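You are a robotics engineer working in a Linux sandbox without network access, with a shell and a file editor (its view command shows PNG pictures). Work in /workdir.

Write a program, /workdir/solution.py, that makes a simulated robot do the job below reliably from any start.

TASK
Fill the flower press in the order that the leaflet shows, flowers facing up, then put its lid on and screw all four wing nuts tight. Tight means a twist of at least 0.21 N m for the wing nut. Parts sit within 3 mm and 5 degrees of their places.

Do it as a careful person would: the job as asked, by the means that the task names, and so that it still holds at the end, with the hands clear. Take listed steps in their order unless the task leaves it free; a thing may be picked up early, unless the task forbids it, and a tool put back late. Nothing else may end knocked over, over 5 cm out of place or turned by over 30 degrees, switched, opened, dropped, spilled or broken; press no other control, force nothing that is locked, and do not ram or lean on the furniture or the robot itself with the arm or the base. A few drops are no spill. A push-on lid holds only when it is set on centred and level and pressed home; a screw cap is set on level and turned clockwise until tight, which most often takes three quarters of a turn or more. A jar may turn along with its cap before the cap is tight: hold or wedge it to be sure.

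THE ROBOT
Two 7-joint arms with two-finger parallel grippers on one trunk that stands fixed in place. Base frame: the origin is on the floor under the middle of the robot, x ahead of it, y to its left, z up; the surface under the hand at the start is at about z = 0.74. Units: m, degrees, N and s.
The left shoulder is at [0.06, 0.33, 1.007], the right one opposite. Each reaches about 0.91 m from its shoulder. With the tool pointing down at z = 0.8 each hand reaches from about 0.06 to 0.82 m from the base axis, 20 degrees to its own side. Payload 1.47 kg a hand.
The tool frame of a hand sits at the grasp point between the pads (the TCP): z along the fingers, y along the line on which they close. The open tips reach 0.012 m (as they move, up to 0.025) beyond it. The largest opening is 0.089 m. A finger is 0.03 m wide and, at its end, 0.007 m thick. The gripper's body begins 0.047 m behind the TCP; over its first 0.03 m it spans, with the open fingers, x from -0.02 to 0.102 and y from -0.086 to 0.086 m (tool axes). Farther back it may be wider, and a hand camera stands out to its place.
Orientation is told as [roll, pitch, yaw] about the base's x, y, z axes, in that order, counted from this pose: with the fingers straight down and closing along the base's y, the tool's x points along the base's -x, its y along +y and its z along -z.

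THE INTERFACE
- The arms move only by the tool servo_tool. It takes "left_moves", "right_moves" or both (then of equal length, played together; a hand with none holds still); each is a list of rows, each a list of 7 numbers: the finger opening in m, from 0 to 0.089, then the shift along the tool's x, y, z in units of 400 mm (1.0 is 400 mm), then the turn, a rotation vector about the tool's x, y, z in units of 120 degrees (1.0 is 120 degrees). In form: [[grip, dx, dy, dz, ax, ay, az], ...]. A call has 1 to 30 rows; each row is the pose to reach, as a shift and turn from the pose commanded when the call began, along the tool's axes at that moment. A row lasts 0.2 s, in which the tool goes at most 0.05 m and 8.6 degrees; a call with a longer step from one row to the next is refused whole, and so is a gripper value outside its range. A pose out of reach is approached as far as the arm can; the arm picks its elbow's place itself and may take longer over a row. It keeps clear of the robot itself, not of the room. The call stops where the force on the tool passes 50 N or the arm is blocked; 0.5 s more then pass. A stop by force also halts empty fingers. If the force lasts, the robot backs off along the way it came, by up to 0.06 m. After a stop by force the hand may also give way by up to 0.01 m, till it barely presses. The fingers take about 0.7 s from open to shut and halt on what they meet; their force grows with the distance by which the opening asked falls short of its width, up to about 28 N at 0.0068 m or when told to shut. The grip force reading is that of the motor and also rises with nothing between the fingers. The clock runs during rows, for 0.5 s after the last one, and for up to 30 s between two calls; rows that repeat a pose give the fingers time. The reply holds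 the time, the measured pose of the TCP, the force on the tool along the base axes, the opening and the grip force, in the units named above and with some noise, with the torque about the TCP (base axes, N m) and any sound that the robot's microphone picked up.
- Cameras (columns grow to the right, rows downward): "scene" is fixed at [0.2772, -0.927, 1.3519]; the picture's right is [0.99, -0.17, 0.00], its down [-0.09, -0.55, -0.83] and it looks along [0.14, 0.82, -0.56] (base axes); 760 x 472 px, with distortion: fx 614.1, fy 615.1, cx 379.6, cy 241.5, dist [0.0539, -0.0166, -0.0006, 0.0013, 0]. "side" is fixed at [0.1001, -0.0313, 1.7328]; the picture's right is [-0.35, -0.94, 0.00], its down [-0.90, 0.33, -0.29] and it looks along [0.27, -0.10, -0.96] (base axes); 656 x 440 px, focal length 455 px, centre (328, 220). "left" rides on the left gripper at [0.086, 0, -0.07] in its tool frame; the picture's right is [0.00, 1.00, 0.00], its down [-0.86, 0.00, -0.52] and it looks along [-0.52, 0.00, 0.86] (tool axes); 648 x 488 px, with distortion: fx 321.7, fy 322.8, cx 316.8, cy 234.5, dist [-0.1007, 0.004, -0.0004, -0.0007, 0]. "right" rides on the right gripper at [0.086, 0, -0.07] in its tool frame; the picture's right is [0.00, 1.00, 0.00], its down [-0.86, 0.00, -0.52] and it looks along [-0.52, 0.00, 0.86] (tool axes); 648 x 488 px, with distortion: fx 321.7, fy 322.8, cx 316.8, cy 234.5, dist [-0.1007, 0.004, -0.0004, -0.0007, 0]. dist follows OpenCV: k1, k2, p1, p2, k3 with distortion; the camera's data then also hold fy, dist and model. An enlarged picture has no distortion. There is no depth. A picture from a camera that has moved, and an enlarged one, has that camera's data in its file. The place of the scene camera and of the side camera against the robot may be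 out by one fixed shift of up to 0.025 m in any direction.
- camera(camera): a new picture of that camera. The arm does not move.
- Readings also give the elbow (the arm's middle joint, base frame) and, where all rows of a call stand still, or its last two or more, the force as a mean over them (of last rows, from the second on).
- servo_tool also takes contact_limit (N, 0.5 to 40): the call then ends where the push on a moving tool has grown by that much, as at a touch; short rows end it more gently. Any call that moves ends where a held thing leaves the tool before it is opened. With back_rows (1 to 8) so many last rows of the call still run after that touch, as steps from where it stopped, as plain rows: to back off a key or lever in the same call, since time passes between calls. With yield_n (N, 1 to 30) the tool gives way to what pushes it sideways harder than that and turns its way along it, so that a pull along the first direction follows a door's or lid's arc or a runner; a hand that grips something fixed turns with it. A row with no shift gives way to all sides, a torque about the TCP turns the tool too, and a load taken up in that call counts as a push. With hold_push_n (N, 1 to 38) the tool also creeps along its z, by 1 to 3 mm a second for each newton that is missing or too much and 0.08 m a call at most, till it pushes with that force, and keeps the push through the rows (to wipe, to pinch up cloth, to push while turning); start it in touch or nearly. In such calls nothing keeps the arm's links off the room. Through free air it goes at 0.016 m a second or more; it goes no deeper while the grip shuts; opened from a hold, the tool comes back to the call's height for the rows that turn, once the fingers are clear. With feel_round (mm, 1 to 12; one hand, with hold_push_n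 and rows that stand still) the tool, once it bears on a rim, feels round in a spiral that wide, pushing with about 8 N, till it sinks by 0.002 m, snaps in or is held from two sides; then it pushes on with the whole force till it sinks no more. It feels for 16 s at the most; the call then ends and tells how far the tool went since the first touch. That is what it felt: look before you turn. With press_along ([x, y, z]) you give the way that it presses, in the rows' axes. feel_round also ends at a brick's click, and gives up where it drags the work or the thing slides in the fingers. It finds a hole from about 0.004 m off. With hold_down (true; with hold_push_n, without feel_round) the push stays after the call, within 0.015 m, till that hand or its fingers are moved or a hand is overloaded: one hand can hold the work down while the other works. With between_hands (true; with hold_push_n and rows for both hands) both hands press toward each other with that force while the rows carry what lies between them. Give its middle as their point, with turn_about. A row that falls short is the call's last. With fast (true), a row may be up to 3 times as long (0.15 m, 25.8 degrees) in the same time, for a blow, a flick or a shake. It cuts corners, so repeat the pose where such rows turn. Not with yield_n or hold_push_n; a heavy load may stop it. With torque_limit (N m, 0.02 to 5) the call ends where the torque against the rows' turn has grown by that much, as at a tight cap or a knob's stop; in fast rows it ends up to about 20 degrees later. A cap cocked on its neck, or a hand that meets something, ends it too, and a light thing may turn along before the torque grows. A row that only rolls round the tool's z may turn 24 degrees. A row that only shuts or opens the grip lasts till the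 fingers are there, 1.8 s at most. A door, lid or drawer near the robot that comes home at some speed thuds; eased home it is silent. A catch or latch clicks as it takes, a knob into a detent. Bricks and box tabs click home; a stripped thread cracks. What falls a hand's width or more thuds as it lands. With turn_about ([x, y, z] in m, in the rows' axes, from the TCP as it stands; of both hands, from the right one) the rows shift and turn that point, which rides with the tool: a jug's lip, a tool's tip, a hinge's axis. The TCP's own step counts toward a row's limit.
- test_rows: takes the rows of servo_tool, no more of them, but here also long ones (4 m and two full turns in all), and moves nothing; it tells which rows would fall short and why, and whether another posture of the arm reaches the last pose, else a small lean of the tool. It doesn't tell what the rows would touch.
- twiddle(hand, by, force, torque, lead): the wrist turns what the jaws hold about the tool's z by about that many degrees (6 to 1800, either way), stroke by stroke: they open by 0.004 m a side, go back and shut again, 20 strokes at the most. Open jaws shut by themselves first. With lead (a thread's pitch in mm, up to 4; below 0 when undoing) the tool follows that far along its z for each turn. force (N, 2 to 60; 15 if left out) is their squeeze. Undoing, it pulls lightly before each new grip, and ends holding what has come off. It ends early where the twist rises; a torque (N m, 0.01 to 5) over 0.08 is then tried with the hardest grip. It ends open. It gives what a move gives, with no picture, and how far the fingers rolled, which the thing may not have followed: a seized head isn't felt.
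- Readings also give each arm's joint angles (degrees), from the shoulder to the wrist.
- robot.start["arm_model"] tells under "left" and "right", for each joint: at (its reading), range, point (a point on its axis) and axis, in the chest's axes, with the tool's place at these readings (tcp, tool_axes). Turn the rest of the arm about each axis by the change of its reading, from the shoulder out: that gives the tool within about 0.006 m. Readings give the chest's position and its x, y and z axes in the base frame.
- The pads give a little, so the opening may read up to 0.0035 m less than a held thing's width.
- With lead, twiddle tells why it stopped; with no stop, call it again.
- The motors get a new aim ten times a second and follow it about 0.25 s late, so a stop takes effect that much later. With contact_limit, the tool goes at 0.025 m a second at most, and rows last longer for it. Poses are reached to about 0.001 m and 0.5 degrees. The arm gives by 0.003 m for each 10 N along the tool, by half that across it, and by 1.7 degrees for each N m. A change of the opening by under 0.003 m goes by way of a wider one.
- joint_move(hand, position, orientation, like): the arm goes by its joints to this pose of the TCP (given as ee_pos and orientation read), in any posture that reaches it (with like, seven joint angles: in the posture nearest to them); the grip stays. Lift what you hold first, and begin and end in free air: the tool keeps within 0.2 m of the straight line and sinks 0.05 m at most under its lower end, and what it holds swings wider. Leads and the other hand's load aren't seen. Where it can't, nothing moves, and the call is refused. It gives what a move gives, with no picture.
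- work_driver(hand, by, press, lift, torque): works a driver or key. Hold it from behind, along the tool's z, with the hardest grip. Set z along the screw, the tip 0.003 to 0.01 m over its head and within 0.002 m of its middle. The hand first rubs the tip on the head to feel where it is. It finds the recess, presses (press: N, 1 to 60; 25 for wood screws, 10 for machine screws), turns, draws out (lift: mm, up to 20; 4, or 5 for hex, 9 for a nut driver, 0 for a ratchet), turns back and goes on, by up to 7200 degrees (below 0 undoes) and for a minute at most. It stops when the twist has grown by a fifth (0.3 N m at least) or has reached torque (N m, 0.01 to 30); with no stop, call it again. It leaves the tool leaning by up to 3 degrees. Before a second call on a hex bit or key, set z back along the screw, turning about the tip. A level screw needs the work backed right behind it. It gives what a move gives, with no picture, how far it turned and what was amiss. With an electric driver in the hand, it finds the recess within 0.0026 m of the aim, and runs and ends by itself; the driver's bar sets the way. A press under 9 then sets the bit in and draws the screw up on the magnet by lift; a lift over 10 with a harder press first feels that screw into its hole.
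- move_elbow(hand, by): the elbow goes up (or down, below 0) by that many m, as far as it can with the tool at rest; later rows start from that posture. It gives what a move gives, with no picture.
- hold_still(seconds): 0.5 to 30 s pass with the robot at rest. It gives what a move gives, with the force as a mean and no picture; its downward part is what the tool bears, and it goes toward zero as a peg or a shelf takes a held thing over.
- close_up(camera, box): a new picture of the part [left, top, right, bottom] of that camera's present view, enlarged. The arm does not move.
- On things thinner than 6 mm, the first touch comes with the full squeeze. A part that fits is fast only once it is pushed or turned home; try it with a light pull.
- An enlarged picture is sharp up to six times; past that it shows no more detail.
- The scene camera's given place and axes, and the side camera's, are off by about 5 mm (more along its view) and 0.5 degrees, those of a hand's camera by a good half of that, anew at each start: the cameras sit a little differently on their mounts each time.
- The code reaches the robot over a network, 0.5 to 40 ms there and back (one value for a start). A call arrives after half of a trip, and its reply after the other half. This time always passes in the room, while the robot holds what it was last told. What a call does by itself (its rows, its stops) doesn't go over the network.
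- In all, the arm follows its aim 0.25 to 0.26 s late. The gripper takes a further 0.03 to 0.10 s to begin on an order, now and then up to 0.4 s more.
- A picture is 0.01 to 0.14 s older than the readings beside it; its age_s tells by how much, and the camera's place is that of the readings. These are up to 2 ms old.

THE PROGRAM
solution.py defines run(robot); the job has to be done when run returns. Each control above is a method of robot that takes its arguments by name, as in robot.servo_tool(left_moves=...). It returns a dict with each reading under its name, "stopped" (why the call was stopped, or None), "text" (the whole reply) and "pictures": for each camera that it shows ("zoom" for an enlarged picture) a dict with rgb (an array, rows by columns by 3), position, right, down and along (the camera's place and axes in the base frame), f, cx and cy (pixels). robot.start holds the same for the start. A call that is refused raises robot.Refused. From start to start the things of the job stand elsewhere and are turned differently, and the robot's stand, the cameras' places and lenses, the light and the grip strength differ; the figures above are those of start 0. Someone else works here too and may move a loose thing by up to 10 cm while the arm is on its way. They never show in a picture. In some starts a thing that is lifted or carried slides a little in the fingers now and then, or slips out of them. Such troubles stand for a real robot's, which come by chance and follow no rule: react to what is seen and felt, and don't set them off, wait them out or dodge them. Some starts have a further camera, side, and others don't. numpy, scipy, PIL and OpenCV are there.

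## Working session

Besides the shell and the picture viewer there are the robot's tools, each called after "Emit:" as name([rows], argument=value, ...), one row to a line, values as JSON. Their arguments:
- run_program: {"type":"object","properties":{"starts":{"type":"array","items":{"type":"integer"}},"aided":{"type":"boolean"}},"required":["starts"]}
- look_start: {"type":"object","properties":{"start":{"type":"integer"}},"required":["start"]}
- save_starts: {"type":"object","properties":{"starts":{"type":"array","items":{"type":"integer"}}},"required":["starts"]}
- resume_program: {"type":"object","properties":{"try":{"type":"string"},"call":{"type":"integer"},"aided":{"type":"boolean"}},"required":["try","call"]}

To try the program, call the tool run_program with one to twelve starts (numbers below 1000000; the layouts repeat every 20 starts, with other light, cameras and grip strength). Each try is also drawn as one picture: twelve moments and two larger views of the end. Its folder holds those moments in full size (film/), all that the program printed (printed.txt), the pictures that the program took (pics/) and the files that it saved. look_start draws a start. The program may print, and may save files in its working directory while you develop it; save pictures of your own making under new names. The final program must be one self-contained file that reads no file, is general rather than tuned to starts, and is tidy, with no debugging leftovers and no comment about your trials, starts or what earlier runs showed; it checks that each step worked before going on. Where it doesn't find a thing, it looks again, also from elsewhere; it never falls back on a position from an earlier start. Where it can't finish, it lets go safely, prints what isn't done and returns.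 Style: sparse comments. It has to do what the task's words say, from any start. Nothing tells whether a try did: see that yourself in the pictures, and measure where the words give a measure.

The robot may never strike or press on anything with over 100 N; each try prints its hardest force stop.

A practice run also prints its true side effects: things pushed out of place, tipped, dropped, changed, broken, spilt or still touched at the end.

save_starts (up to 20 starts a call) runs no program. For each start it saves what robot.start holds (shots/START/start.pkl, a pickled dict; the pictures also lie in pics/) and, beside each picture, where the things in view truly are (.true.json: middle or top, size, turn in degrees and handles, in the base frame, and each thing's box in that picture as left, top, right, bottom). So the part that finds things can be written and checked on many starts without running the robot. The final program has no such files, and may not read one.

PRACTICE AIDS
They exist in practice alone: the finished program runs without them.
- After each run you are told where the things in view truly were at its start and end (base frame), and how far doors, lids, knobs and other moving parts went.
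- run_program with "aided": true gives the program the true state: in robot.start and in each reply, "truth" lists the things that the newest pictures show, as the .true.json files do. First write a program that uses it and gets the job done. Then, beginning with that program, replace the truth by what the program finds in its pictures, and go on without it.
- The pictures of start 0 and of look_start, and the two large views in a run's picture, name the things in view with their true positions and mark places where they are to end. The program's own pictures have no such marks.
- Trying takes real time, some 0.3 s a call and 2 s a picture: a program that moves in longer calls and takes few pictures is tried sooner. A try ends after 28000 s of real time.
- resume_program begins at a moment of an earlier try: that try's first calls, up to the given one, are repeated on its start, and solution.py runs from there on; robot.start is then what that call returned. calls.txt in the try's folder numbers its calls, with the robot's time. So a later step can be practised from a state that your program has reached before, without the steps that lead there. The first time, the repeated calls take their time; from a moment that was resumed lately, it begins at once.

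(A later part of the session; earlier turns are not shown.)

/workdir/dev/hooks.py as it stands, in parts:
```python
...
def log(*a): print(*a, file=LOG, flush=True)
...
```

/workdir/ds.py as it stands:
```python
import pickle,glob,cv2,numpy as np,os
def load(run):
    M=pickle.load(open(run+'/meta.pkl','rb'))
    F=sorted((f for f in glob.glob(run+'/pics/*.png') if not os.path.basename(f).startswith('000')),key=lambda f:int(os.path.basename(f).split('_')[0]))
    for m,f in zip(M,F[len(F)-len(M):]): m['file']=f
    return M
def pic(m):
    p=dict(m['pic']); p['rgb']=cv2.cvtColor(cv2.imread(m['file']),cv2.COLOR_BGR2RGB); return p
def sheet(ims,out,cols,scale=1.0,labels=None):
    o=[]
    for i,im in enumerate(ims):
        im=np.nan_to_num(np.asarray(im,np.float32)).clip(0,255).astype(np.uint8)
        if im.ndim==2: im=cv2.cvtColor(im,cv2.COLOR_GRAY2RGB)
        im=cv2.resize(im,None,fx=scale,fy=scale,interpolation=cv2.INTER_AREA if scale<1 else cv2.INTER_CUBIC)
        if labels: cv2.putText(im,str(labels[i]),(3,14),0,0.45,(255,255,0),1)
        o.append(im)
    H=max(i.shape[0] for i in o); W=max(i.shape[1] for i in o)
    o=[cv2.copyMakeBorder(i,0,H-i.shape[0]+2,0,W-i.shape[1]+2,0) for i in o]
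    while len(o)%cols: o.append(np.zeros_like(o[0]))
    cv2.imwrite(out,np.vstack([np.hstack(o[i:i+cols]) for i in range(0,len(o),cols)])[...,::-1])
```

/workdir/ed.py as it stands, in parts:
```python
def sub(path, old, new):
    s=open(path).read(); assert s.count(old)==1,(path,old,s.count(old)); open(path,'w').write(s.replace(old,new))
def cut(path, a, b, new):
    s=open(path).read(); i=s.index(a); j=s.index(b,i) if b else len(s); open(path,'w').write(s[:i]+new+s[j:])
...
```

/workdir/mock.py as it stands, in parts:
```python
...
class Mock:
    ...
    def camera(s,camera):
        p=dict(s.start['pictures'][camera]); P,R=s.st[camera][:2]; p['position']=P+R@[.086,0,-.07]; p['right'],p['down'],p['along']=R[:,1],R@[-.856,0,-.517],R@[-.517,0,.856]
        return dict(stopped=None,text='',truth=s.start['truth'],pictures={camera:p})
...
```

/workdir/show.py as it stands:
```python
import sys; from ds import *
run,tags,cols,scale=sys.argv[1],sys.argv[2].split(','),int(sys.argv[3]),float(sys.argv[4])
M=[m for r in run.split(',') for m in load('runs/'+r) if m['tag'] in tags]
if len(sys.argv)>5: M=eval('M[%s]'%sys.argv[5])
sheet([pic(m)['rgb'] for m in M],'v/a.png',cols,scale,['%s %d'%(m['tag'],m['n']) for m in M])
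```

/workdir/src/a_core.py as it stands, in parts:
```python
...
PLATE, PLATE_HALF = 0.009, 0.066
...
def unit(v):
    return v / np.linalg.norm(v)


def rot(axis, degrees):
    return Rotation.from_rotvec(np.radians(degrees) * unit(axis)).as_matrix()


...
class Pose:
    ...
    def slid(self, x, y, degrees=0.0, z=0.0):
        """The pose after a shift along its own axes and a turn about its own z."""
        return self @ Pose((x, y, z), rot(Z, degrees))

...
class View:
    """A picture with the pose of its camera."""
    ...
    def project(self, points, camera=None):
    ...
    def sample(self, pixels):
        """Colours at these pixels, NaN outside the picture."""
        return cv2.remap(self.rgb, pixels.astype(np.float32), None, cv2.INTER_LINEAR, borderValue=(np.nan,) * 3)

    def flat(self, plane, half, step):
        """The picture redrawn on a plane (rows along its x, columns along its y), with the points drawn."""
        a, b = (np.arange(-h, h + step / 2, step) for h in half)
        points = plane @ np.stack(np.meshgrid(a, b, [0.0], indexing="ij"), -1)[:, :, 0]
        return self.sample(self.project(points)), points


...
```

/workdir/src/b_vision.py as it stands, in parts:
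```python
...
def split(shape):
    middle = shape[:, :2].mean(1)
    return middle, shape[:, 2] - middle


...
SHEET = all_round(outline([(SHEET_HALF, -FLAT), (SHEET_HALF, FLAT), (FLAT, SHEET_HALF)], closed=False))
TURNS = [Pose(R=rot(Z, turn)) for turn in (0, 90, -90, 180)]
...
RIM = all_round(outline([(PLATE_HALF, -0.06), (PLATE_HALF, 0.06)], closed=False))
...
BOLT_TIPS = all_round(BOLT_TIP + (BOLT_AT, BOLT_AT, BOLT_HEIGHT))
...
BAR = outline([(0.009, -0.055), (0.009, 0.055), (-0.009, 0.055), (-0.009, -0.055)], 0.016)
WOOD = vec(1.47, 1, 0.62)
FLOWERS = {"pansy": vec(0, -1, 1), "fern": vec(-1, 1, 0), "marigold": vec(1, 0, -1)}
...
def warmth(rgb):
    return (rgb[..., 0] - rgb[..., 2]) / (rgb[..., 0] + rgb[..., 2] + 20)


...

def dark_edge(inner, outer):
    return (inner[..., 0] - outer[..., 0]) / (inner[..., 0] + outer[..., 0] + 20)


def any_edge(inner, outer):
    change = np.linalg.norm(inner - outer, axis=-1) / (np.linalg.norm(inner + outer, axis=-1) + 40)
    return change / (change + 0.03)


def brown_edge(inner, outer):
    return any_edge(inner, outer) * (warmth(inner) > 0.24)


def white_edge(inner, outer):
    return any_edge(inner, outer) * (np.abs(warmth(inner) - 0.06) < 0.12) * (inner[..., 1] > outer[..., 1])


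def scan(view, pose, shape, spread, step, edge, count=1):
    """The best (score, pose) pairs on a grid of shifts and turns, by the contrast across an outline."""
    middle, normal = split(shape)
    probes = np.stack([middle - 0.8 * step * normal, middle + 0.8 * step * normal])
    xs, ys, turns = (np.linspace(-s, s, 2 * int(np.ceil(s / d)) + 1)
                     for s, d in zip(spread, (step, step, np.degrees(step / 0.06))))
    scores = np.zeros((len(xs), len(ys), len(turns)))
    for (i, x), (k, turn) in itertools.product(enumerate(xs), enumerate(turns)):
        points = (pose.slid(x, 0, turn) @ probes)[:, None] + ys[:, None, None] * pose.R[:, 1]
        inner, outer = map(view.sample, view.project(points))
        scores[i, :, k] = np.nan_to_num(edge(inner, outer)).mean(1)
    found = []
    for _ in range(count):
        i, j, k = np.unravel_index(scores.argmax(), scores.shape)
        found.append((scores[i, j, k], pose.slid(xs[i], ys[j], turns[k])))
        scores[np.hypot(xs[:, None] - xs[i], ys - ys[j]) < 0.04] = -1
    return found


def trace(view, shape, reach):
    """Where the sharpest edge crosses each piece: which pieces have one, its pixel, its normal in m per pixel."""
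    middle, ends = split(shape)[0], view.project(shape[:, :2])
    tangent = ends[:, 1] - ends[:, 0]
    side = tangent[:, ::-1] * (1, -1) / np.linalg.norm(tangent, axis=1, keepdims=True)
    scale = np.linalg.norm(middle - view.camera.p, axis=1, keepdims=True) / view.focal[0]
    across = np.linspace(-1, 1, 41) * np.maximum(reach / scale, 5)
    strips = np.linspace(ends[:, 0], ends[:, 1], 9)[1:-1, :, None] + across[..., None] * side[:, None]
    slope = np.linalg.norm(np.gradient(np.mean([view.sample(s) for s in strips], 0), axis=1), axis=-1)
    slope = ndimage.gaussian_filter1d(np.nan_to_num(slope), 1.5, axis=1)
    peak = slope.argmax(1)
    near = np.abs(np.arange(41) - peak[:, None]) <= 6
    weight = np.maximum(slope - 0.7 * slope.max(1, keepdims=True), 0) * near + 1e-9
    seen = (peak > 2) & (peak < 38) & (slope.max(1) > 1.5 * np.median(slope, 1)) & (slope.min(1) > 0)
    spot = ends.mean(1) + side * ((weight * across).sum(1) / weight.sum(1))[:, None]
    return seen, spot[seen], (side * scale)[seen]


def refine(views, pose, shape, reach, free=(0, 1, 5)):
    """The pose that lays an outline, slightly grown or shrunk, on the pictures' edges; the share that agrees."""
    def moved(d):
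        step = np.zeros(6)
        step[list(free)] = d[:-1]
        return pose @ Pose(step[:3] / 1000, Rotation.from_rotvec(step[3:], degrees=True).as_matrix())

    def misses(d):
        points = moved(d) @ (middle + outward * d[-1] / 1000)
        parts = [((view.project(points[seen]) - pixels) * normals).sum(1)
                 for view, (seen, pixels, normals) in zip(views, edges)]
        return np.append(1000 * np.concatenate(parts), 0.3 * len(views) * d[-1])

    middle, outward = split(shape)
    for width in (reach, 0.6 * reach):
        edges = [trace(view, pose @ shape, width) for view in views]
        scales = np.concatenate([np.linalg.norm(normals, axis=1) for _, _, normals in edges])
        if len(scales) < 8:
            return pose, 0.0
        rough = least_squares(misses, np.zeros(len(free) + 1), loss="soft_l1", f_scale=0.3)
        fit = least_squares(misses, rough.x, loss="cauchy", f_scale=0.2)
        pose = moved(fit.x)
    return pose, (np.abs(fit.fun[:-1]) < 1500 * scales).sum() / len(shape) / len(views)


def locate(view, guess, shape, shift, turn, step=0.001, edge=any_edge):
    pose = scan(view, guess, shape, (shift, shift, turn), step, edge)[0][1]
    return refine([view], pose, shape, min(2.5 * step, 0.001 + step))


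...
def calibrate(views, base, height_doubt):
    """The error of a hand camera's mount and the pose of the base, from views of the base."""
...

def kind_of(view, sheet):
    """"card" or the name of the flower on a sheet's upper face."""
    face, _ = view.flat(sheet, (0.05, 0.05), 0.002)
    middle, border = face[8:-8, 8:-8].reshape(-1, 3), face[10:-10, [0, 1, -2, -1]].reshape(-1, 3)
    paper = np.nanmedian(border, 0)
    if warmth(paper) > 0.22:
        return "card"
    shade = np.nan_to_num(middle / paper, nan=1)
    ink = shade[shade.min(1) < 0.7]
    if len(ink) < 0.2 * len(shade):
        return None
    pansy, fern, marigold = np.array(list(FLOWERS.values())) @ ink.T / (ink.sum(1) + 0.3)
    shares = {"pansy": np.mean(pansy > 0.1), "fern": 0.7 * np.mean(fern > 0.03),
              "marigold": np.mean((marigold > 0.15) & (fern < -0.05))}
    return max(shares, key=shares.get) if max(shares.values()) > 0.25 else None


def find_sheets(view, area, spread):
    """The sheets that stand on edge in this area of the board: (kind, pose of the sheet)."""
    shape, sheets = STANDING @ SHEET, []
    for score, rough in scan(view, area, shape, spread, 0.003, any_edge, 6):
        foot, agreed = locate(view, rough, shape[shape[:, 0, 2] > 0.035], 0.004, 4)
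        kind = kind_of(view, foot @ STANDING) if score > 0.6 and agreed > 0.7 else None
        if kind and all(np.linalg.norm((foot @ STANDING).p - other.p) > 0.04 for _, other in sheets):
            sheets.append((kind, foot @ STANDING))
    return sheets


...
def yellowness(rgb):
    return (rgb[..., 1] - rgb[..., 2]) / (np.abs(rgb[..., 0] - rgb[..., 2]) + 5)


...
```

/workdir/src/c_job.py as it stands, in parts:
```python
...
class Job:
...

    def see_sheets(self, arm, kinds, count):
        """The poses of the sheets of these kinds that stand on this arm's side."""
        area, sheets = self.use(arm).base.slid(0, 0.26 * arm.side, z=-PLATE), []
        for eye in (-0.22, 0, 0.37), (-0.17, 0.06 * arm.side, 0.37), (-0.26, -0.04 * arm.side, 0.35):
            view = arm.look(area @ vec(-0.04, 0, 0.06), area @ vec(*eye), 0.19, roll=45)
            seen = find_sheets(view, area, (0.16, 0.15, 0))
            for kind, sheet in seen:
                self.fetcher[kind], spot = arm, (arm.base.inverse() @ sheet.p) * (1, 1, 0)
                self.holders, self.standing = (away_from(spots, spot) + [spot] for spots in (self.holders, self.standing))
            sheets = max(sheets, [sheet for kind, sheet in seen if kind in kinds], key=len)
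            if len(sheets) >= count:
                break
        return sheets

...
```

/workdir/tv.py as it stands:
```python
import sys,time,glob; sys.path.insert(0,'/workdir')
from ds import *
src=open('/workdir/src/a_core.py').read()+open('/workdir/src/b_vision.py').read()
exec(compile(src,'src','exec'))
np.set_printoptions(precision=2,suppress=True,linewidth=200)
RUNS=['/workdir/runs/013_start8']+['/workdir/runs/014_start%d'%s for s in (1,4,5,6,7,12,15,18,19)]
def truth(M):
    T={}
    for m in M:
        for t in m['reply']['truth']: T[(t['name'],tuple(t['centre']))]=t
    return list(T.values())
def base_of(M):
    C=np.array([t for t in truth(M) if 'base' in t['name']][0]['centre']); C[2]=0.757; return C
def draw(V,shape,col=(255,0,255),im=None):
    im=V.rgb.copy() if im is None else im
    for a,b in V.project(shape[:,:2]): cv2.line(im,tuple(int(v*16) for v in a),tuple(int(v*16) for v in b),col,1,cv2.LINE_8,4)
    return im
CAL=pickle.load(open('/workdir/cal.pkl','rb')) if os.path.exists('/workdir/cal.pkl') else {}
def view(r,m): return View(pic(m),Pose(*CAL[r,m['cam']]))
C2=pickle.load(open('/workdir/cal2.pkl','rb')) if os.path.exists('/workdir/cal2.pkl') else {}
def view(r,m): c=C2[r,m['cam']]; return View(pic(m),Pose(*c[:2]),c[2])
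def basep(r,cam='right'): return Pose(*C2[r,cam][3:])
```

View /workdir/v/a.png

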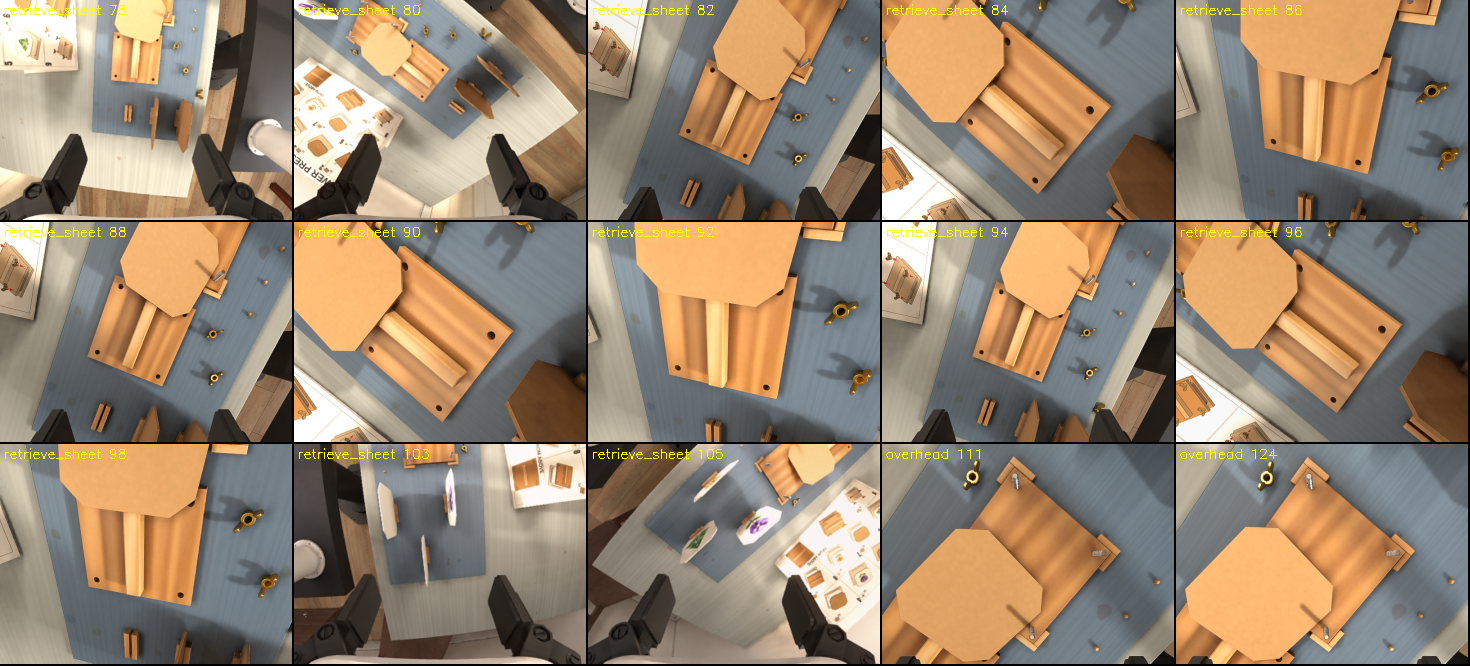

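```bash
cd /workdir && for s in 120 124 122 125 126 121 129; do echo == $s; grep -E "^N|DROP|OFFSET|LOOSE|TROUBLE|hand_over|drag|draw_to|scoop_sheet|TRUTH|lay_sheet.*False|heard|END|REFUSED|  #[0-9]+ t[0-9]+ [a-z]+ in" runs/027_start$s/log.txt | grep -vE "in (place_sheet|retrieve_sheet|carry_sheet)" | sed -E 's/\(P\(0.0,0.0,0.0\|0.0,[0-9. ,|P()-]*\)\)/T/; s/ q \[.*//; s/TRUTH \[[^]]*\] -?[0-9.]*/TRUTH/' | tail -n +3 | cut -c1-150 ; done
```

```text
== 120
N 1
   TRUTH card 0,-1,1 y-90 t0
DROP f 0.29 P(519.9,-337.7,848.2|-5.9,-59.5,-1.1)
   LOOSE rel [  60. -185.    3.] yaw -21 tilt 8 | truth pans 61,-185,2 y-110 t8
   #126 t249 scoop_sheet (P(60.2,-185.3,3.1|-1.3,7.8,-20.5) 0.002 T -> (right P(-0.0,0.0,86.9|-84.9,-35.2,-35.2))
   #142 t287 hand_over (right P(-0.0,0.0,86.9|-84.9,-35.2,-35.2) 0.002) -> P(11.6,0.0,70.0|-62.2,79.3,79.3)
   TRUTH pans 0,-1,4 y1 t0 | card 0,-1,1 y-90 t0
DROP f 0.18 P(440.6,110.6,847.4|4.7,-67.1,-2.4)
   LOOSE rel [-31. 330.   6.] yaw 31 tilt 0 | truth card -31,330,4 y-59 t0
  #201 t406 stopped in row 3 (left hand): the force on the tool changed  
TROUBLE in scoop_sheet the left hand does not hold what it should
   LOOSE rel [-31. 330.   6.] yaw 31 tilt 0 | truth card -31,330,4 y-59 t0
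  #231 t471 stopped in row 4 (left hand): the force on the tool changed  
TROUBLE in scoop_sheet the left hand does not hold what it should
   LOOSE rel [-32. 330.   5.] yaw 31 tilt 0 | truth card -31,330,4 y-59 t0
  #260 t536 stopped in row 3 (left hand): the force on the tool changed  
TROUBLE in scoop_sheet the left hand does not hold what it should
   LOOSE rel [-32. 330.   5.] yaw 31 tilt 0 | truth card -31,330,4 y-59 t0
  #291 t602 stopped in row 5 (left hand): the force on the tool changed  
   #294 t608 scoop_sheet (P(-31.6,329.9,5.4|-0.1,0.2,31.4) 0.003 T -> (left P(0.0,0.0,76.2|-90.0,0.0,0.0))
TROUBLE in see_in_hand the sheet is not seen in the hand
TROUBLE in hand_over the sheet is not seen in the hand
TROUBLE in put_in the sheet is not seen in the hand
  #312 t660 stopped in row 6 (left hand): the force on the tool changed  
  #315 t664 stopped in row 3 (left hand): the force on the tool changed  
   LOOSE rel [-39. 185.   8.] yaw -10 tilt 12 | truth card -38,184,7 y-100 t12
   #346 t741 scoop_sheet (P(-39.0,184.5,7.8|1.1,-12.2,-10.2) 0.003 T -> (left P(0.0,0.0,76.2|-90.0,0.0,0.0))
   #366 t779 hand_over (left P(-1.9,0.0,79.1|-90.0,-0.6,-0.6) 0.003) -> P(11.7,0.0,70.4|89.5,10.9,-10.9)
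   TRUTH pans 0,-1,4 y1 t0 | card 0,-1,6 y-91 t0 | card 0,-1,1 y-90 t0
END t805 real 1108 calls 382
== 124
N 1
   TRUTH card -1,-1,1 y-90 t0
DROP f 0.53 P(625.6,-267.1,846.6|-14.0,-29.3,-1.2)
   LOOSE rel [  95. -144.   -1.] yaw 25 tilt 7 | truth pans 95,-144,-1 y-65 t7
   #122 t251 scoop_sheet (P(95.1,-144.0,-1.1|1.5,6.6,25.2) 0.002 T -> (right P(19.3,0.0,88.3|-87.8,-23.5,-23.5))
REFUSED joint_move it found no way there; nothing moved
   #136 t281 hand_over (right P(19.3,0.0,88.3|-87.8,-23.5,-23.5) 0.002) -> P(11.4,0.0,70.5|-62.3,79.2,79.2)
   TRUTH pans 0,-2,4 y0 t0 | card 0,-1,1 y-90 t0
OFFSET GRIP
   #178 t364 hand_over (left P(-22.7,0.0,78.2|-89.5,11.1,11.1) 0.003) -> P(10.8,0.0,70.3|89.5,11.0,-11.0)
TROUBLE in see_top the card does not lie face up in the press
TROUBLE in see_top the card does not lie face up in the press
TROUBLE in see_top the card does not lie face up in the press
TROUBLE in see_top the card does not lie face up in the press
TROUBLE in see_top the card does not lie face up in the press
   TRUTH pans 0,-1,4 y0 t0 | card -1,1,6 y-90 t0 | card -1,-1,1 y-90 t0
END t832 real 1156 calls 394
== 122
N 1
   TRUTH card 0,-1,1 y-90 t0
DROP f 0.28 P(569.0,-287.9,848.7|-5.5,-59.2,-1.1)
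   LOOSE rel [  52. -192.    4.] yaw -30 tilt 8 | truth pans 53,-192,4 y-120 t9
   #128 t259 scoop_sheet (P(52.2,-191.8,3.9|-2.3,8.2,-29.9) 0.002 T -> (right P(-2.8,0.0,79.1|-75.7,-58.1,-58.1))
REFUSED joint_move it found no way there; nothing moved
   #142 t291 hand_over (right P(-2.8,0.0,79.1|-75.7,-58.1,-58.1) 0.002) -> P(10.7,0.0,70.4|-62.2,79.3,79.3)
   TRUTH pans 0,-2,4 y0 t0 | card 0,-1,1 y-89 t0
DROP f 0.84 P(517.8,-6.8,842.5|25.2,0.2,0.3)
   LOOSE rel [-12. 133.  13.] yaw -2 tilt 16 | truth card -12,133,12 y-92 t16
   #200 t417 scoop_sheet (P(-11.9,133.1,12.7|0.3,-15.9,-1.7) 0.003 T -> (left P(-33.7,0.0,70.7|-80.9,46.7,46.7))
   #214 t444 hand_over (left P(-33.7,0.0,70.7|-80.9,46.7,46.7) 0.003) -> P(10.9,0.0,70.4|75.3,-59.0,59.0)
   TRUTH pans 0,0,4 y0 t0 | card -1,0,7 y0 t0 | card 1,-1,1 y-89 t0
END t475 real 632 calls 231
== 125
N 1
   TRUTH card 0,-1,1 y-90 t0
DROP f 0.10 P(469.6,-298.2,849.2|-2.6,-74.7,-1.2)
   LOOSE rel [  56. -182.    7.] yaw -24 tilt 4 | truth pans 56,-182,7 y-114 t4
   #132 t275 scoop_sheet (P(55.6,-181.6,7.0|0.8,-4.1,-23.9) 0.002 T -> (right P(0.0,0.0,72.2|-90.0,0.0,0.0))
   #146 t312 hand_over (right P(0.0,0.0,72.2|-90.0,0.0,0.0) 0.002) -> P(11.9,0.0,69.9|-62.0,79.5,79.5)
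   TRUTH pans 0,-2,4 y1 t0 | card 1,-1,1 y-89 t0
DROP f 0.23 P(395.5,150.9,846.5|7.2,-59.6,-1.8)
   LOOSE rel [-35. 319.   6.] yaw 27 tilt 0 | truth card -34,319,5 y-63 t0
   #208 t438 scoop_sheet (P(-35.1,319.3,6.2|-0.1,-0.2,27.0) 0.003 T -> (left P(20.0,0.0,76.2|-69.3,69.3,69.3))
   TRUTH pans 0,-2,4 y1 t0 | card 0,-2,6 y1 t0 | card 1,-1,1 y-89 t0
END t468 real 614 calls 225
== 126
N 1
   TRUTH card 0,-2,1 y-90 t0
DROP f 0.06 P(567.7,-353.0,849.1|-1.2,-82.4,-0.3)
   LOOSE rel [  48. -213.    6.] yaw 23 tilt 11 | truth pans 47,-214,6 y-157 t11
   #125 t258 scoop_sheet (P(47.9,-213.0,5.8|0.7,10.7,23.0) 0.002 T -> (left P(35.9,0.0,68.7|-89.4,11.8,11.8))
   TRUTH pans -1,-1,4 y-179 t0 | card 1,-2,1 y-89 t0
OFFSET GRIP
   #167 t338 hand_over (left P(-23.6,0.0,79.5|-89.5,11.1,11.1) 0.003) -> P(12.2,0.0,69.9|89.5,11.0,-11.0)
   TRUTH pans -1,0,4 y-179 t0 | card -1,0,7 y-90 t0 | card 1,-2,1 y-89 t0
END t367 real 476 calls 183
== 121
N 1
   TRUTH card -1,-1,1 y-90 t0
DROP f 0.93 P(634.7,-101.9,843.4|-22.0,-7.2,-0.4)
   LOOSE rel [  7. -34.  27.] yaw -6 tilt 20 | truth pans 7,-35,27 y-97 t20
   #131 t266 scoop_sheet (P(7.2,-34.4,26.9|-19.8,-1.4,-6.7) 0.002 T -> (right P(-20.0,0.0,72.2|90.0,-0.0,0.0))
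   #153 t310 hand_over (right P(-21.4,0.0,73.5|90.0,-1.6,1.6) 0.002) -> P(10.2,0.0,71.2|-89.5,10.9,10.9)
   TRUTH pans 0,-2,4 y-90 t0 | card -1,-1,1 y-90 t0
DROP f 0.03 P(587.6,229.9,846.9|2.2,-82.1,-0.2)
   LOOSE rel [-27. 353.   8.] yaw -28 tilt 2 | truth card -28,353,8 y-28 t2
   #216 t434 scoop_sheet (P(-27.1,352.7,8.4|0.6,1.9,-28.5) 0.003 T -> (left P(0.0,0.0,72.2|-90.0,0.0,0.0))
   TRUTH pans 0,-2,4 y-90 t0 | card 0,-2,6 y1 t0 | card -1,-2,1 y-90 t0
END t463 real 609 calls 232
== 129
N 2
   TRUTH card 0,-1,1 y-89 t0
   TRUTH pans 0,1,4 y-92 t0 | card 2,0,1 y-91 t0
DROP f 0.34 P(395.2,181.0,845.8|11.2,-44.3,-2.2)
   LOOSE rel [-17. 282.  12.] yaw -6 tilt 6 | truth card -19,282,11 y-96 t6
   #163 t323 scoop_sheet (P(-16.7,282.1,12.3|-6.0,-0.4,-6.1) 0.003 T -> (left P(0.0,0.0,72.2|-69.3,69.3,69.3))
   TRUTH pans 1,0,4 y-92 t0 | card 1,0,6 y1 t0 | card 2,-1,1 y-91 t0
OFFSET GRIP
   #202 t399 hand_over (right P(-23.1,-0.0,80.0|89.5,11.3,-11.3) 0.002) -> P(0.0,0.0,71.4|-90.0,-0.1,-0.1)
   TRUTH pans 1,0,4 y-92 t0 | card 1,0,6 y1 t0 | fern 0,-2,9 y-90 t0 | card 2,-1,1 y-91 t0
END t426 real 565 calls 218
```

```bash
cd /workdir && cat > tt1.py <<'E'
from tv import *
import glob
ims=[];lab=[]
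rows=[]
for r in sorted(glob.glob('/workdir/runs/027_*'))+sorted(glob.glob('/workdir/runs/025_*')):
    if (r,'right') not in C2: continue
    M=load(r)
    for m in M:
        if m['tag']!='overhead': continue
        T=m['reply']['truth']; b=[t for t in T if 'base' in t['name']]
        if not b: continue
        c=np.array(b[0]['centre']); c[2]=.757
        on=[t for t in T if ('card' in t['name'] or 'blot' in t['name'] or 'lid' in t['name']) and np.hypot(*(t['centre']-c)[:2])<.12 and t['tilt']!=90]
        V=view(r,m); base=basep(r,m['cam'])
        base,ag=locate(V, base, BOLT_TIPS, 0.008, 2.5, 0.0005)
        top=max(on,key=lambda t:t['centre'][2]) if on else None
        good=top is not None and np.hypot(*(top['centre']-c)[:2])<.005 and top['tilt'] in(0,180)
        name='bare' if top is None else top['name'].split()[0 if 'blot' in top['name'] else -1]+('' if good else '_off')
        if name.startswith('lid'): h=.024
        else: h=0.003 if not good else top['centre'][2]-.757+.0012
        sh,a=locate(V, base.slid(0,0,z=h), SHEET, 0.006, 10, 0.0005)
        face=V.flat(sh,(0.04,0.04),0.002)[0]
        g=np.log(face[...,1]); hp=g-cv2.GaussianBlur(g,(0,0),4)
        med=np.nanmedian(face,(0,1))
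        rows.append((r[-12:],m['n'],m['cam'],name,round(ag,2),round(a,2),np.round(med),round(float(np.median(np.abs(hp)))*100,2),round(float(warmth(med)),2),round(float(yellowness(med)),2)))
pickle.dump(rows,open('/tmp/rows.pkl','wb'))
import collections
for name in sorted({r[3] for r in rows}):
    R=[r for r in rows if r[3]==name]
    print(name,len(R),*('%s %s'%(k,np.percentile([r[i] for r in R],(0,10,50,90,100))) for k,i in (('bolt',4),('agree',5),('tex',7),('yel',9))))
for r in rows:
    if '124' in r[0]: print(r)
E
python3 tt1.py; python3 show.py 027_start124 overhead 4 0.55 '2:6'
```

```text
card 54 bolt [0.6  0.7  0.84 0.96 1.  ] agree [0.57 0.65 0.95 1.   1.  ] tex [0.48 0.51 0.6  0.78 0.88] yel [0.44 0.45 0.46 0.47 0.48]
card_off 20 bolt [0.25 0.27 0.51 0.65 0.67] agree [0.23 0.27 0.46 0.52 0.57] tex [0.59 0.66 5.05 5.47 7.57] yel [0.42 0.42 0.43 0.45 0.45]
fern 11 bolt [0.73 0.77 0.94 0.98 0.98] agree [0.82 1.   1.   1.   1.  ] tex [12.87 13.14 14.46 14.99 15.48] yel [0.56 0.57 0.66 0.74 0.74]
lid 29 bolt [0.44 0.62 0.73 0.88 0.94] agree [0.43 0.45 0.5  0.55 0.57] tex [ 9.24  9.54 10.22 10.89 11.49] yel [0.43 0.43 0.44 0.44 0.45]
lid_off 9 bolt [0.33 0.35 0.42 0.6  0.77] agree [0.16 0.16 0.5  0.66 0.68] tex [ 4.34  4.6  11.51 13.33 13.8 ] yel [0.42 0.42 0.44 0.89 0.9 ]
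marigold 20 bolt [0.52 0.74 0.93 0.96 0.98] agree [1. 1. 1. 1. 1.] tex [7.13 8.15 9.05 9.57 9.71] yel [0.42 0.45 0.49 0.53 0.57]
pansy 20 bolt [0.71 0.73 0.9  0.98 1.  ] agree [1. 1. 1. 1. 1.] tex [15.54 16.68 18.5  18.97 19.95] yel [-0.23  0.46  0.52  0.6   0.84]
('027_start124', 83, 'right', 'card', np.float64(0.81), np.float64(0.98), array([173., 124.,  76.], dtype=float32), 0.7, 0.36, 0.47)
('027_start124', 152, 'right', 'pansy', np.float64(0.73), np.float64(1.0), array([214., 199., 172.], dtype=float32), 18.91, 0.1, 0.56)
('027_start124', 194, 'left', 'card', np.float64(0.94), np.float64(0.61), array([166., 115.,  72.], dtype=float32), 0.85, 0.36, 0.44)
('027_start124', 228, 'left', 'card', np.float64(0.94), np.float64(0.57), array([183., 128.,  80.], dtype=float32), 0.81, 0.36, 0.44)
('027_start124', 274, 'left', 'card', np.float64(0.92), np.float64(0.57), array([185., 130.,  81.], dtype=float32), 0.75, 0.36, 0.45)
('027_start124', 320, 'left', 'card', np.float64(0.94), np.float64(0.59), array([175., 123.,  77.], dtype=float32), 0.79, 0.36, 0.45)
('027_start124', 360, 'left', 'card', np.float64(0.9), np.float64(0.59), array([176., 123.,  77.], dtype=float32), 0.79, 0.36, 0.45)
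('027_start124', 394, 'left', 'card', np.float64(0.92), np.float64(0.59), array([161., 112.,  70.], dtype=float32), 0.82, 0.36, 0.44)
```

View /workdir/v/a.png

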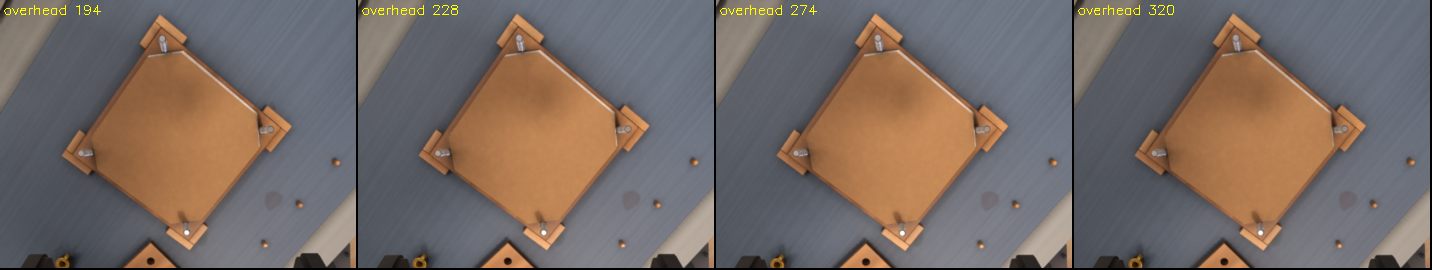

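```bash
cd /workdir && cat ed.py tp0.py tp4.py | head -90; cp -r src src_old7
python3 - <<'E'
from ed import *
cut(B,'def trace(','def refine(','''def trace(view, shape, reach):
    """Where the first sharp edge crosses each piece: which pieces have one, its pixel, its normal in m per pixel."""
    (middle, outward), ends = split(shape), view.project(shape[:, :2])
    tangent = ends[:, 1] - ends[:, 0]
    side = tangent[:, ::-1] * (1, -1) / np.linalg.norm(tangent, axis=1, keepdims=True)
    side *= np.sign((side * (view.project(middle + 0.001 * outward) - view.project(middle))).sum(1, keepdims=True))
    scale = np.linalg.norm(middle - view.camera.p, axis=1, keepdims=True) / view.focal[0]
    across = np.linspace(-1, 1, 41) * np.maximum(reach / scale, 5)
    strips = np.linspace(ends[:, 0], ends[:, 1], 9)[1:-1, :, None] + across[..., None] * side[:, None]
    slope = np.linalg.norm(np.gradient(np.mean([view.sample(s) for s in strips], 0), axis=1), axis=-1)
    slope = ndimage.gaussian_filter1d(np.nan_to_num(slope), 1.5, axis=1)
    peaks = (slope == ndimage.maximum_filter1d(slope, 7, axis=1)) & (slope >= FIRST * slope.max(1, keepdims=True))
    peak = peaks.argmax(1)
    height = slope[np.arange(len(peak)), peak]
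    weight = np.maximum(slope - 0.7 * height[:, None], 0) * (np.abs(np.arange(41) - peak[:, None]) <= 6) + 1e-9
    seen = (peak > 2) & (peak < 38) & (height > CONTR * np.percentile(slope, PCT, 1)) & (slope.min(1) > 0)
    spot = ends.mean(1) + side * ((weight * across).sum(1) / weight.sum(1))[:, None]
    return seen, spot[seen], (side * scale)[seen]


''')
sub(B,'WOOD = vec','FIRST, CONTR, PCT = 0.6, 1.5, 50\nWOOD = vec')
E
cat > tt2.py <<'E'
from tv import *
import tv,glob
def load_cases():
  C=[]
  for r in sorted(glob.glob('/workdir/runs/027_*'))+sorted(glob.glob('/workdir/runs/025_*')):
    if (r,'right') not in C2: continue
    for m in load(r):
        if m['tag']!='overhead': continue
        T=m['reply']['truth']; b=[t for t in T if 'base' in t['name']]
        if not b: continue
        c=np.array(b[0]['centre']); c[2]=.757
        on=[t for t in T if ('card' in t['name'] or 'blot' in t['name'] or 'lid' in t['name']) and np.hypot(*(t['centre']-c)[:2])<.12 and t['tilt']!=90]
        top=max(on,key=lambda t:t['centre'][2]) if on else None
        good=top is not None and np.hypot(*(top['centre']-c)[:2])<.005 and top['tilt'] in(0,180)
        name='bare' if top is None else top['name'].split()[0 if 'blot' in top['name'] else -1]+('' if good else '_off')
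        if not name.startswith(('card','bare')): continue
        V=view(r,m); base=basep(r,m['cam'])
        base,ag=locate(V, base, BOLT_TIPS, 0.008, 2.5, 0.0005)
        h=0.003 if not good else top['centre'][2]-.757+.0012
        rough=scan(V,base.slid(0,0,z=h),SHEET,(.006,.006,10),.0005,any_edge)[0][1]
        C.append((name,V,base,rough,top['centre']-c))
  return C
C=load_cases()
for f in ((1,1.5,50),(.6,1.5,50),(.5,1.5,50),(.6,2,25),(.5,2,25),(.4,2,25),(.5,3,15)):
    tv.FIRST,tv.CONTR,tv.PCT=f
    out={}
    for name,V,base,rough,t in C:
        p,a=refine([V],rough,SHEET,.00125)
        out.setdefault(name,[]).append((a,1000*np.linalg.norm((p.p-base.p-t)[:2])))
    print(f,*('%s %s'%(k,np.percentile(np.array(v)[:,0],(0,5,10,50,90,100))) for k,v in out.items()),'err',np.percentile(np.array(out['card'])[:,1],(50,90,100)))
E
python3 tt2.py
```

```text
def sub(path, old, new):
    s=open(path).read(); assert s.count(old)==1,(path,old,s.count(old)); open(path,'w').write(s.replace(old,new))
def cut(path, a, b, new):
    s=open(path).read(); i=s.index(a); j=s.index(b,i) if b else len(s); open(path,'w').write(s[:i]+new+s[j:])
A,B,C='/workdir/src/a_core.py','/workdir/src/b_vision.py','/workdir/src/c_job.py'
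from tv import *
import re
def cases():
    out=[]
    for r in sorted(glob.glob('/workdir/runs/026_start*')):
        if not os.path.isdir(r): continue
        M=load(r); W=[m for m in M if m['tag']=='wide']; N=[m for m in M if m['tag']=='near']
        L=[l for l in open(r+'/log.txt') if l.startswith('LANDED')]
        for k,l in enumerate(L):
            name,c,yaw,t=eval(l[7:],{'array':np.array})[0]
            near=N[3*k:3*k+3]; cam=near[0]['cam']; b=basep(r,cam)
            T=min((x for x in near[0]['reply']['truth'] if x['name']==name),key=lambda x:np.linalg.norm(x['centre']-b.p-c/1000))
            out.append(dict(r=r,M=M,kind='card' if 'card' in name else name.split()[0],wide=W[2*k:2*k+2],near=near,cam=cam,base=b,T=T))
    return out
if __name__=='__main__':
    C=cases(); print(C[0]['T'])
    for c in C:
        o=[]
        for m in c['near']+c['wide'][:1]:
            v=view(c['r'],m); P=Pose(c['T']['centre'],rot(Z,c['T']['yaw']+90))
            s=v.sample(v.project(P@np.array([circle(0,0,.052,24)])@np.eye(2,3) if 0 else P@np.array([[(x,y,0) for x,y in circle(0,0,.05,24)]])))[0]
            o.append('%s w%.2f y%.2f'%(np.nanmedian(s,0).round(),np.nanmedian(warmth(s)),np.nanmedian(yellowness(s))))
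        print(c['r'][-3:],c['kind'],*o)
    sheet([pic(m)['rgb'] for c in C[:12] for m in c['wide'][:1]],'v/a.png',4,.7)
from tp0 import *
pos=[];neg=[]
for r in sorted(glob.glob('/workdir/runs/02[56]_start*')):
    if not os.path.isdir(r) or (r,'left') not in C2: continue
    M=load(r)
    for k,m in enumerate([m for m in M if m['tag']=='overhead'][:6]):
        S=[t for t in m['reply']['truth'] if ('card' in t['name'] or 'blotter' in t['name']) and np.hypot(*(t['centre']-basep(r).p)[:2])<.01]
        if len(S)!=k+1: continue
        v=view(r,m); b=basep(r,m['cam']); z=sum((.003,.002)[i%2] for i in range(k+1))
        p,a=locate(v,b.slid(0,0,z=z),SHEET,.006,9,.0005); t=max(S,key=lambda t:t['centre'][2])
        pos.append((a,k,r[-2:],*((p.p-t['centre'])[:2]*1000).round(1),round(wrap(p.yaw-t['yaw'],90),1),round(p.yaw-b.yaw,1)))
    for cam in 'left','right':
        m=[m for m in M if m['tag']=='gauge' and m['cam']==cam][2]
        neg.append(locate(view(r,m),basep(r,cam).slid(0,0,z=.003),SHEET,.006,9,.0005)[1])
pos.sort(); print(len(pos)); print([tuple(map(str,p)) for p in pos[:8]]); print('err max',np.abs(np.array([p[3:] for p in pos],float)).max(0)); print(np.sort(neg)[-8:])
for c in cases():
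    if np.hypot(*(c['T']['centre']-c['base'].p)[:2])<.07:
        p,a=locate(view(c['r'],c['near'][0]),c['base'].slid(0,0,z=.01 if '86' in c['r'] else .005),SHEET,.006,9,.0005); print(c['r'],a,(p.p-c['base'].p)*1000,p.yaw)
(1, 1.5, 50) card [0.55 0.58 0.65 0.95 1.   1.  ] card_off [0.18 0.23 0.27 0.45 0.55 0.57] err [0.5  0.84 1.31]
(0.6, 1.5, 50) card [0.8  0.82 0.84 0.98 1.   1.  ] card_off [0.2  0.2  0.23 0.42 0.53 0.59] err [0.45 0.82 1.31]
(0.5, 1.5, 50) card [0.86 0.88 0.89 0.98 1.   1.  ] card_off [0.2  0.23 0.23 0.43 0.53 0.57] err [0.45 0.8  1.31]
(0.6, 2, 25) card [0.8  0.82 0.83 1.   1.   1.  ] card_off [0.25 0.25 0.25 0.45 0.53 0.55] err [0.45 0.82 1.31]
(0.5, 2, 25) card [0.86 0.89 0.89 1.   1.   1.  ] card_off [0.2  0.25 0.25 0.45 0.53 0.55] err [0.45 0.8  1.31]
(0.4, 2, 25) card [0.93 0.93 0.95 1.   1.   1.  ] card_off [0.16 0.18 0.24 0.42 0.5  0.52] err [0.45 0.79 1.3 ]
(0.5, 3, 15) card [0.86 0.89 0.89 1.   1.   1.  ] card_off [0.16 0.16 0.18 0.43 0.5  0.52] err [0.45 0.8  1.31]
```

```bash
cd /workdir && cat > tt3.py <<'E'
from tv import *
import tv,glob
RS=[r for r in sorted(glob.glob('/workdir/runs/027_*'))+sorted(glob.glob('/workdir/runs/025_*')) if (r,'right') in C2]
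SET=((1,1.5,50),(.5,2,25),(.4,2,25))
out={f:{} for f in SET}
def add(f,k,v): out[f].setdefault(k,[]).append(v)
def each():
    for f in SET: tv.FIRST,tv.CONTR,tv.PCT=f; yield f
for r in RS:
    M=load(r); C=base_of(M[:12])
    for cam in ('right','left'):
      if RS.index(r)%2==(cam=='left'):
        for f in each():
            V=[View(pic(m)) for m in M if m['tag']=='gauge' and m['cam']==cam][:4]
            mount,base=calibrate(V,Pose(C),0.2); add(f,'cal err',1000*np.linalg.norm((base.p-C)[:2]))
        V=view(r,[m for m in M if m['tag']=='gauge' and m['cam']==cam][2])
        rough=scan(V,basep(r,cam).slid(0,0,z=.003),SHEET,(.006,.006,10),.0005,any_edge)[0][1]
        for f in each(): add(f,'bare as sheet',refine([V],rough,SHEET,.00125)[1])
    for m in M:
        T=m['reply']['truth']; b=[t for t in T if 'base' in t['name']]
        if m['tag']=='overhead' and b and np.linalg.norm((b[0]['centre']-C)[:2])<.006:
            V=view(r,m); c=np.array(b[0]['centre']); c[2]=.757; b0=basep(r,m['cam'])
            rough=scan(V,b0,BOLT_TIPS,(.008,.008,2.5),.0005,any_edge)[0][1]
            lid=[t for t in T if 'lid' in t['name'] and np.hypot(*(t['centre']-c)[:2])<.005]
            rim=scan(V,rough.slid(0,0,z=.024),RIM,(.002,.002,1),.0005,wood_edge)[0][1]
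            for f in each():
                p,a=refine([V],rough,BOLT_TIPS,.00125); add(f,'bolt agree',a); add(f,'bolt err',1000*np.linalg.norm((p.p-b0.p-c+C)[:2]))
                add(f,'lid on' if lid and lid[0]['tilt']==0 else 'lid tilted' if lid else 'no lid',refine([V],rim,RIM,.00125)[1])
    for m in [m for m in M if m['tag']=='see_sheets'][:2]:
        V=view(r,m); s=1 if m['cam']=='left' else -1
        for f in each():
            S=find_sheets(V,basep(r,m['cam']).slid(0,.26*s,z=-PLATE),(.16,.15,0)); add(f,'sheets',len(S))
            for k,p in S: add(f,'sheet err',1000*min(np.linalg.norm((t['centre']-p.p)[:2]) for t in m['reply']['truth']))
for k in out[SET[0]]:
    print(k,len(out[SET[0]][k]),*(np.percentile(out[f][k],(0,10,50,90,100)) for f in SET))
E
time python3 tt3.py
```

```text
cal err 21 [0.13 0.35 0.64 0.97 1.14] [0.13 0.35 0.64 0.97 1.14] [0.13 0.35 0.64 0.97 1.14]
bare as sheet 21 [0.41 0.43 0.45 0.5  0.52] [0.39 0.41 0.45 0.52 0.55] [0.39 0.39 0.45 0.52 0.52]
bolt agree 149 [0.33 0.62 0.83 0.96 1.  ] [0.31 0.71 0.94 1.   1.  ] [0.27 0.72 0.94 1.   1.  ]
bolt err 149 [0.04 0.18 0.51 0.86 7.82] [0.05 0.18 0.5  0.87 7.79] [0.05 0.16 0.49 0.87 8.6 ]
no lid 120 [0.29 0.33 0.45 0.6  0.67] [0.27 0.31 0.4  0.52 0.65] [0.21 0.29 0.38 0.48 0.62]
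sheets 18 [2. 3. 3. 3. 3.] [2. 3. 3. 3. 3.] [2. 3. 3. 3. 3.]
sheet err 53 [0.02 0.4  1.21 1.93 2.8 ] [0.02 0.38 1.23 1.95 2.33] [0.23 0.59 1.2  2.11 2.4 ]
lid on 28 [0.81 0.81 0.88 0.92 0.96] [0.81 0.83 0.9  0.94 1.  ] [0.81 0.85 0.92 0.96 1.  ]
lid tilted 1 [0.92 0.92 0.92 0.92 0.92] [0.92 0.92 0.92 0.92 0.92] [0.92 0.92 0.92 0.92 0.92]
real	6m1.054s
user	6m0.439s
sys	0m0.808s
```

```bash
cd /workdir
python3 - <<'E'
from ed import *
sub(B,'FIRST, CONTR, PCT = 0.6, 1.5, 50\n','')
sub(B,'FIRST * slope','0.4 * slope')
sub(B,'CONTR * np.percentile(slope, PCT, 1)','2 * np.percentile(slope, 25, 1)')
cut(B,'def dark_edge','def any_edge','')
cut(B,'def brown_edge','def scan','''def brown_edge(inner, outer):
    return any_edge(inner, outer) * (warmth(inner) > 0.24)


def card_edge(inner, outer):
    """A brown edge whose inner side is plain, unlike wood."""
    return brown_edge(inner, outer) * (1 - GRAIN * any_edge(inner, np.roll(inner, 1, -2)))


def white_edge(inner, outer):
    return any_edge(inner, outer) * (np.abs(warmth(inner) - 0.06) < 0.12) * (inner[..., 1] > outer[..., 1])


''')
sub(B,'WOOD = vec','GRAIN = 1.0\nWOOD = vec')
cut(B,'def kind_of','    ink = shade','''def kind_of(view, sheet):
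    """What the upper face of a plate shows: "wood", "card", the name of a flower, or None."""
    face, _ = view.flat(sheet, (0.05, 0.05), 0.002)
    middle, border = face[8:-8, 8:-8], face[10:-10, [0, 1, -2, -1]].reshape(-1, 3)
    paper = np.nanmedian(border, 0)
    if warmth(paper) > 0.22:
        green = np.nan_to_num(middle[..., 1]) + 1
        return "card" if np.median(np.abs(green / cv2.GaussianBlur(green, (0, 0), 4) - 1)) < 0.022 else "wood"
    shade = np.nan_to_num(middle.reshape(-1, 3) / paper, nan=1)
''')
sub(B,'def find_sheets','''def print_of(view, sheet):
    """The pattern on a sheet's face, in a form fit for comparing."""
    face = np.nan_to_num(view.flat(sheet, (0.046, 0.046), 0.002)[0])
    ink = cv2.GaussianBlur(np.clip(face / (np.percentile(face, 85, (0, 1)) + 1), 0.3, 0.8), (0, 0), 1.5)
    return unit(ink - ink.mean((0, 1)) + 1e-9)


def upright(view, sheet, pattern):
    """The pose of a sheet, turned so that its face looks like this pattern."""
    fits = [(print_of(view, sheet @ turn) * pattern).sum() for turn in TURNS]
    return sheet @ TURNS[np.argmax(np.add(fits, (0.1, 0, 0, 0)))]


def find_sheets''')
sub(B,'if kind and all(','if kind not in (None, "wood") and all(')
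E
cat > tt4.py <<'E'
from tv import *
import tv,glob
RS=[r for r in sorted(glob.glob('/workdir/runs/027_*'))+sorted(glob.glob('/workdir/runs/025_*'))[:6] if (r,'right') in C2]
res=[];tex={}
def grain(view,sheet):
    face,_=view.flat(sheet,(.05,.05),.002); green=np.nan_to_num(face[8:-8,8:-8,1])+1
    return 100*np.median(np.abs(green/cv2.GaussianBlur(green,(0,0),4)-1))
for r in RS:
    M=load(r); pat={}
    for cam in 'left','right':
      for m in [m for m in M if m['tag']=='gauge' and m['cam']==cam][:4]: tex.setdefault('base',[]).append(grain(view(r,m),basep(r,cam)))
    for m in [m for m in M if m['tag']=='see_sheets'][:3]:
        V=view(r,m); s=1 if m['cam']=='left' else -1
        for k,p in find_sheets(V,basep(r,m['cam']).slid(0,.26*s,z=-PLATE),(.16,.15,0)):
            pat.setdefault(k,print_of(V,p))
            if k=='card': tex.setdefault('standing',[]).append(grain(V,p))
    for m in M:
        if m['tag'] not in('see_in_hand','overhead'): continue
        for t in m['reply']['truth']:
            k=t['name'].split()[0]
            if k=='corrugated' and m['tag']=='see_in_hand' and t['centre'][2]>.83 and t['tilt'] in (25,0):
                s=1 if m['cam']=='right' else -1
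                tex.setdefault('hand',[]).append(grain(view(r,m),Pose(t['centre'],rot(X,s*t['tilt']))))
            if k not in pat or k=='card': continue
            if m['tag']=='see_in_hand' and t['centre'][2]>.83 and t['tilt']<30 or m['tag']=='overhead' and t['tilt']==0 and t['centre'][2]>=max(u['centre'][2] for u in m['reply']['truth'] if u['tilt']!=90 and ('card' in u['name'] or 'blot' in u['name'] or ('lid' in u['name'] and u['centre'][2]>.77))):
                s=1 if m['cam']=='right' else -1
                P=Pose(t['centre'],rot(X,s*t['tilt'])@rot(Z,t['yaw']+90)); V=view(r,m)
                f=[(print_of(V,P@T)*pat[k]).sum() for T in TURNS]; res.append((k,m['tag'],f[0],max(f[1:]),r[-3:],m['n']))
for k in tex: print(k,len(tex[k]),np.percentile(tex[k],(0,5,50,95,100)))
for k in FLOWERS:
    R=[x for x in res if x[0]==k]; print(k,len(R),np.percentile([x[2] for x in R],(0,10,50)),np.percentile([x[2]-x[3] for x in R],(0,10,50)),min(R,key=lambda x:x[2]-x[3]))
E
time python3 tt4.py
```

```text
base 120 [3.81 4.05 4.94 5.65 6.08]
standing 43 [0.61 0.7  0.97 1.68 2.1 ]
hand 18 [0.44 0.45 0.5  0.57 0.59]
pansy 20 [0.62 0.86 0.96] [0.18 0.33 0.39] ('pansy', 'see_in_hand', np.float32(0.6200681), np.float32(0.44249886), '129', 102)
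fern 3 [0.51 0.51 0.51] [0.15 0.15 0.16] ('fern', 'see_in_hand', np.float32(0.51266515), np.float32(0.36249444), '129', 205)Traceback (most recent call last):
  File "/workdir/tt4.py", line 31, in <module>
    R=[x for x in res if x[0]==k]; print(k,len(R),np.percentile([x[2] for x in R],(0,10,50)),np.percentile([x[2]-x[3] for x in R],(0,10,50)),min(R,key=lambda x:x[2]-x[3]))
                                                  ~~~~~~~~~~~~~^^^^^^^^^^^^^^^^^^^^^^^^^^^^^
    return _quantile_unchecked(
        a, q, axis, out, overwrite_input, method, keepdims, weights)
    return _ureduce(a,
                    func=_quantile_ureduce_func,
    ...<5 lines>...
                    overwrite_input=overwrite_input,
                    method=method)
    r = func(a, **kwargs)
    result = _quantile(arr,
                       quantiles=q,
    ...<2 lines>...
                       out=out,
                       weights=wgt)
    slices_having_nans = np.isnan(arr[-1, ...])
                                  ~~~^^^^^^^^^
IndexError: index -1 is out of bounds for axis 0 with size 0

real	0m30.006s
user	0m29.959s
sys	0m0.264s
```

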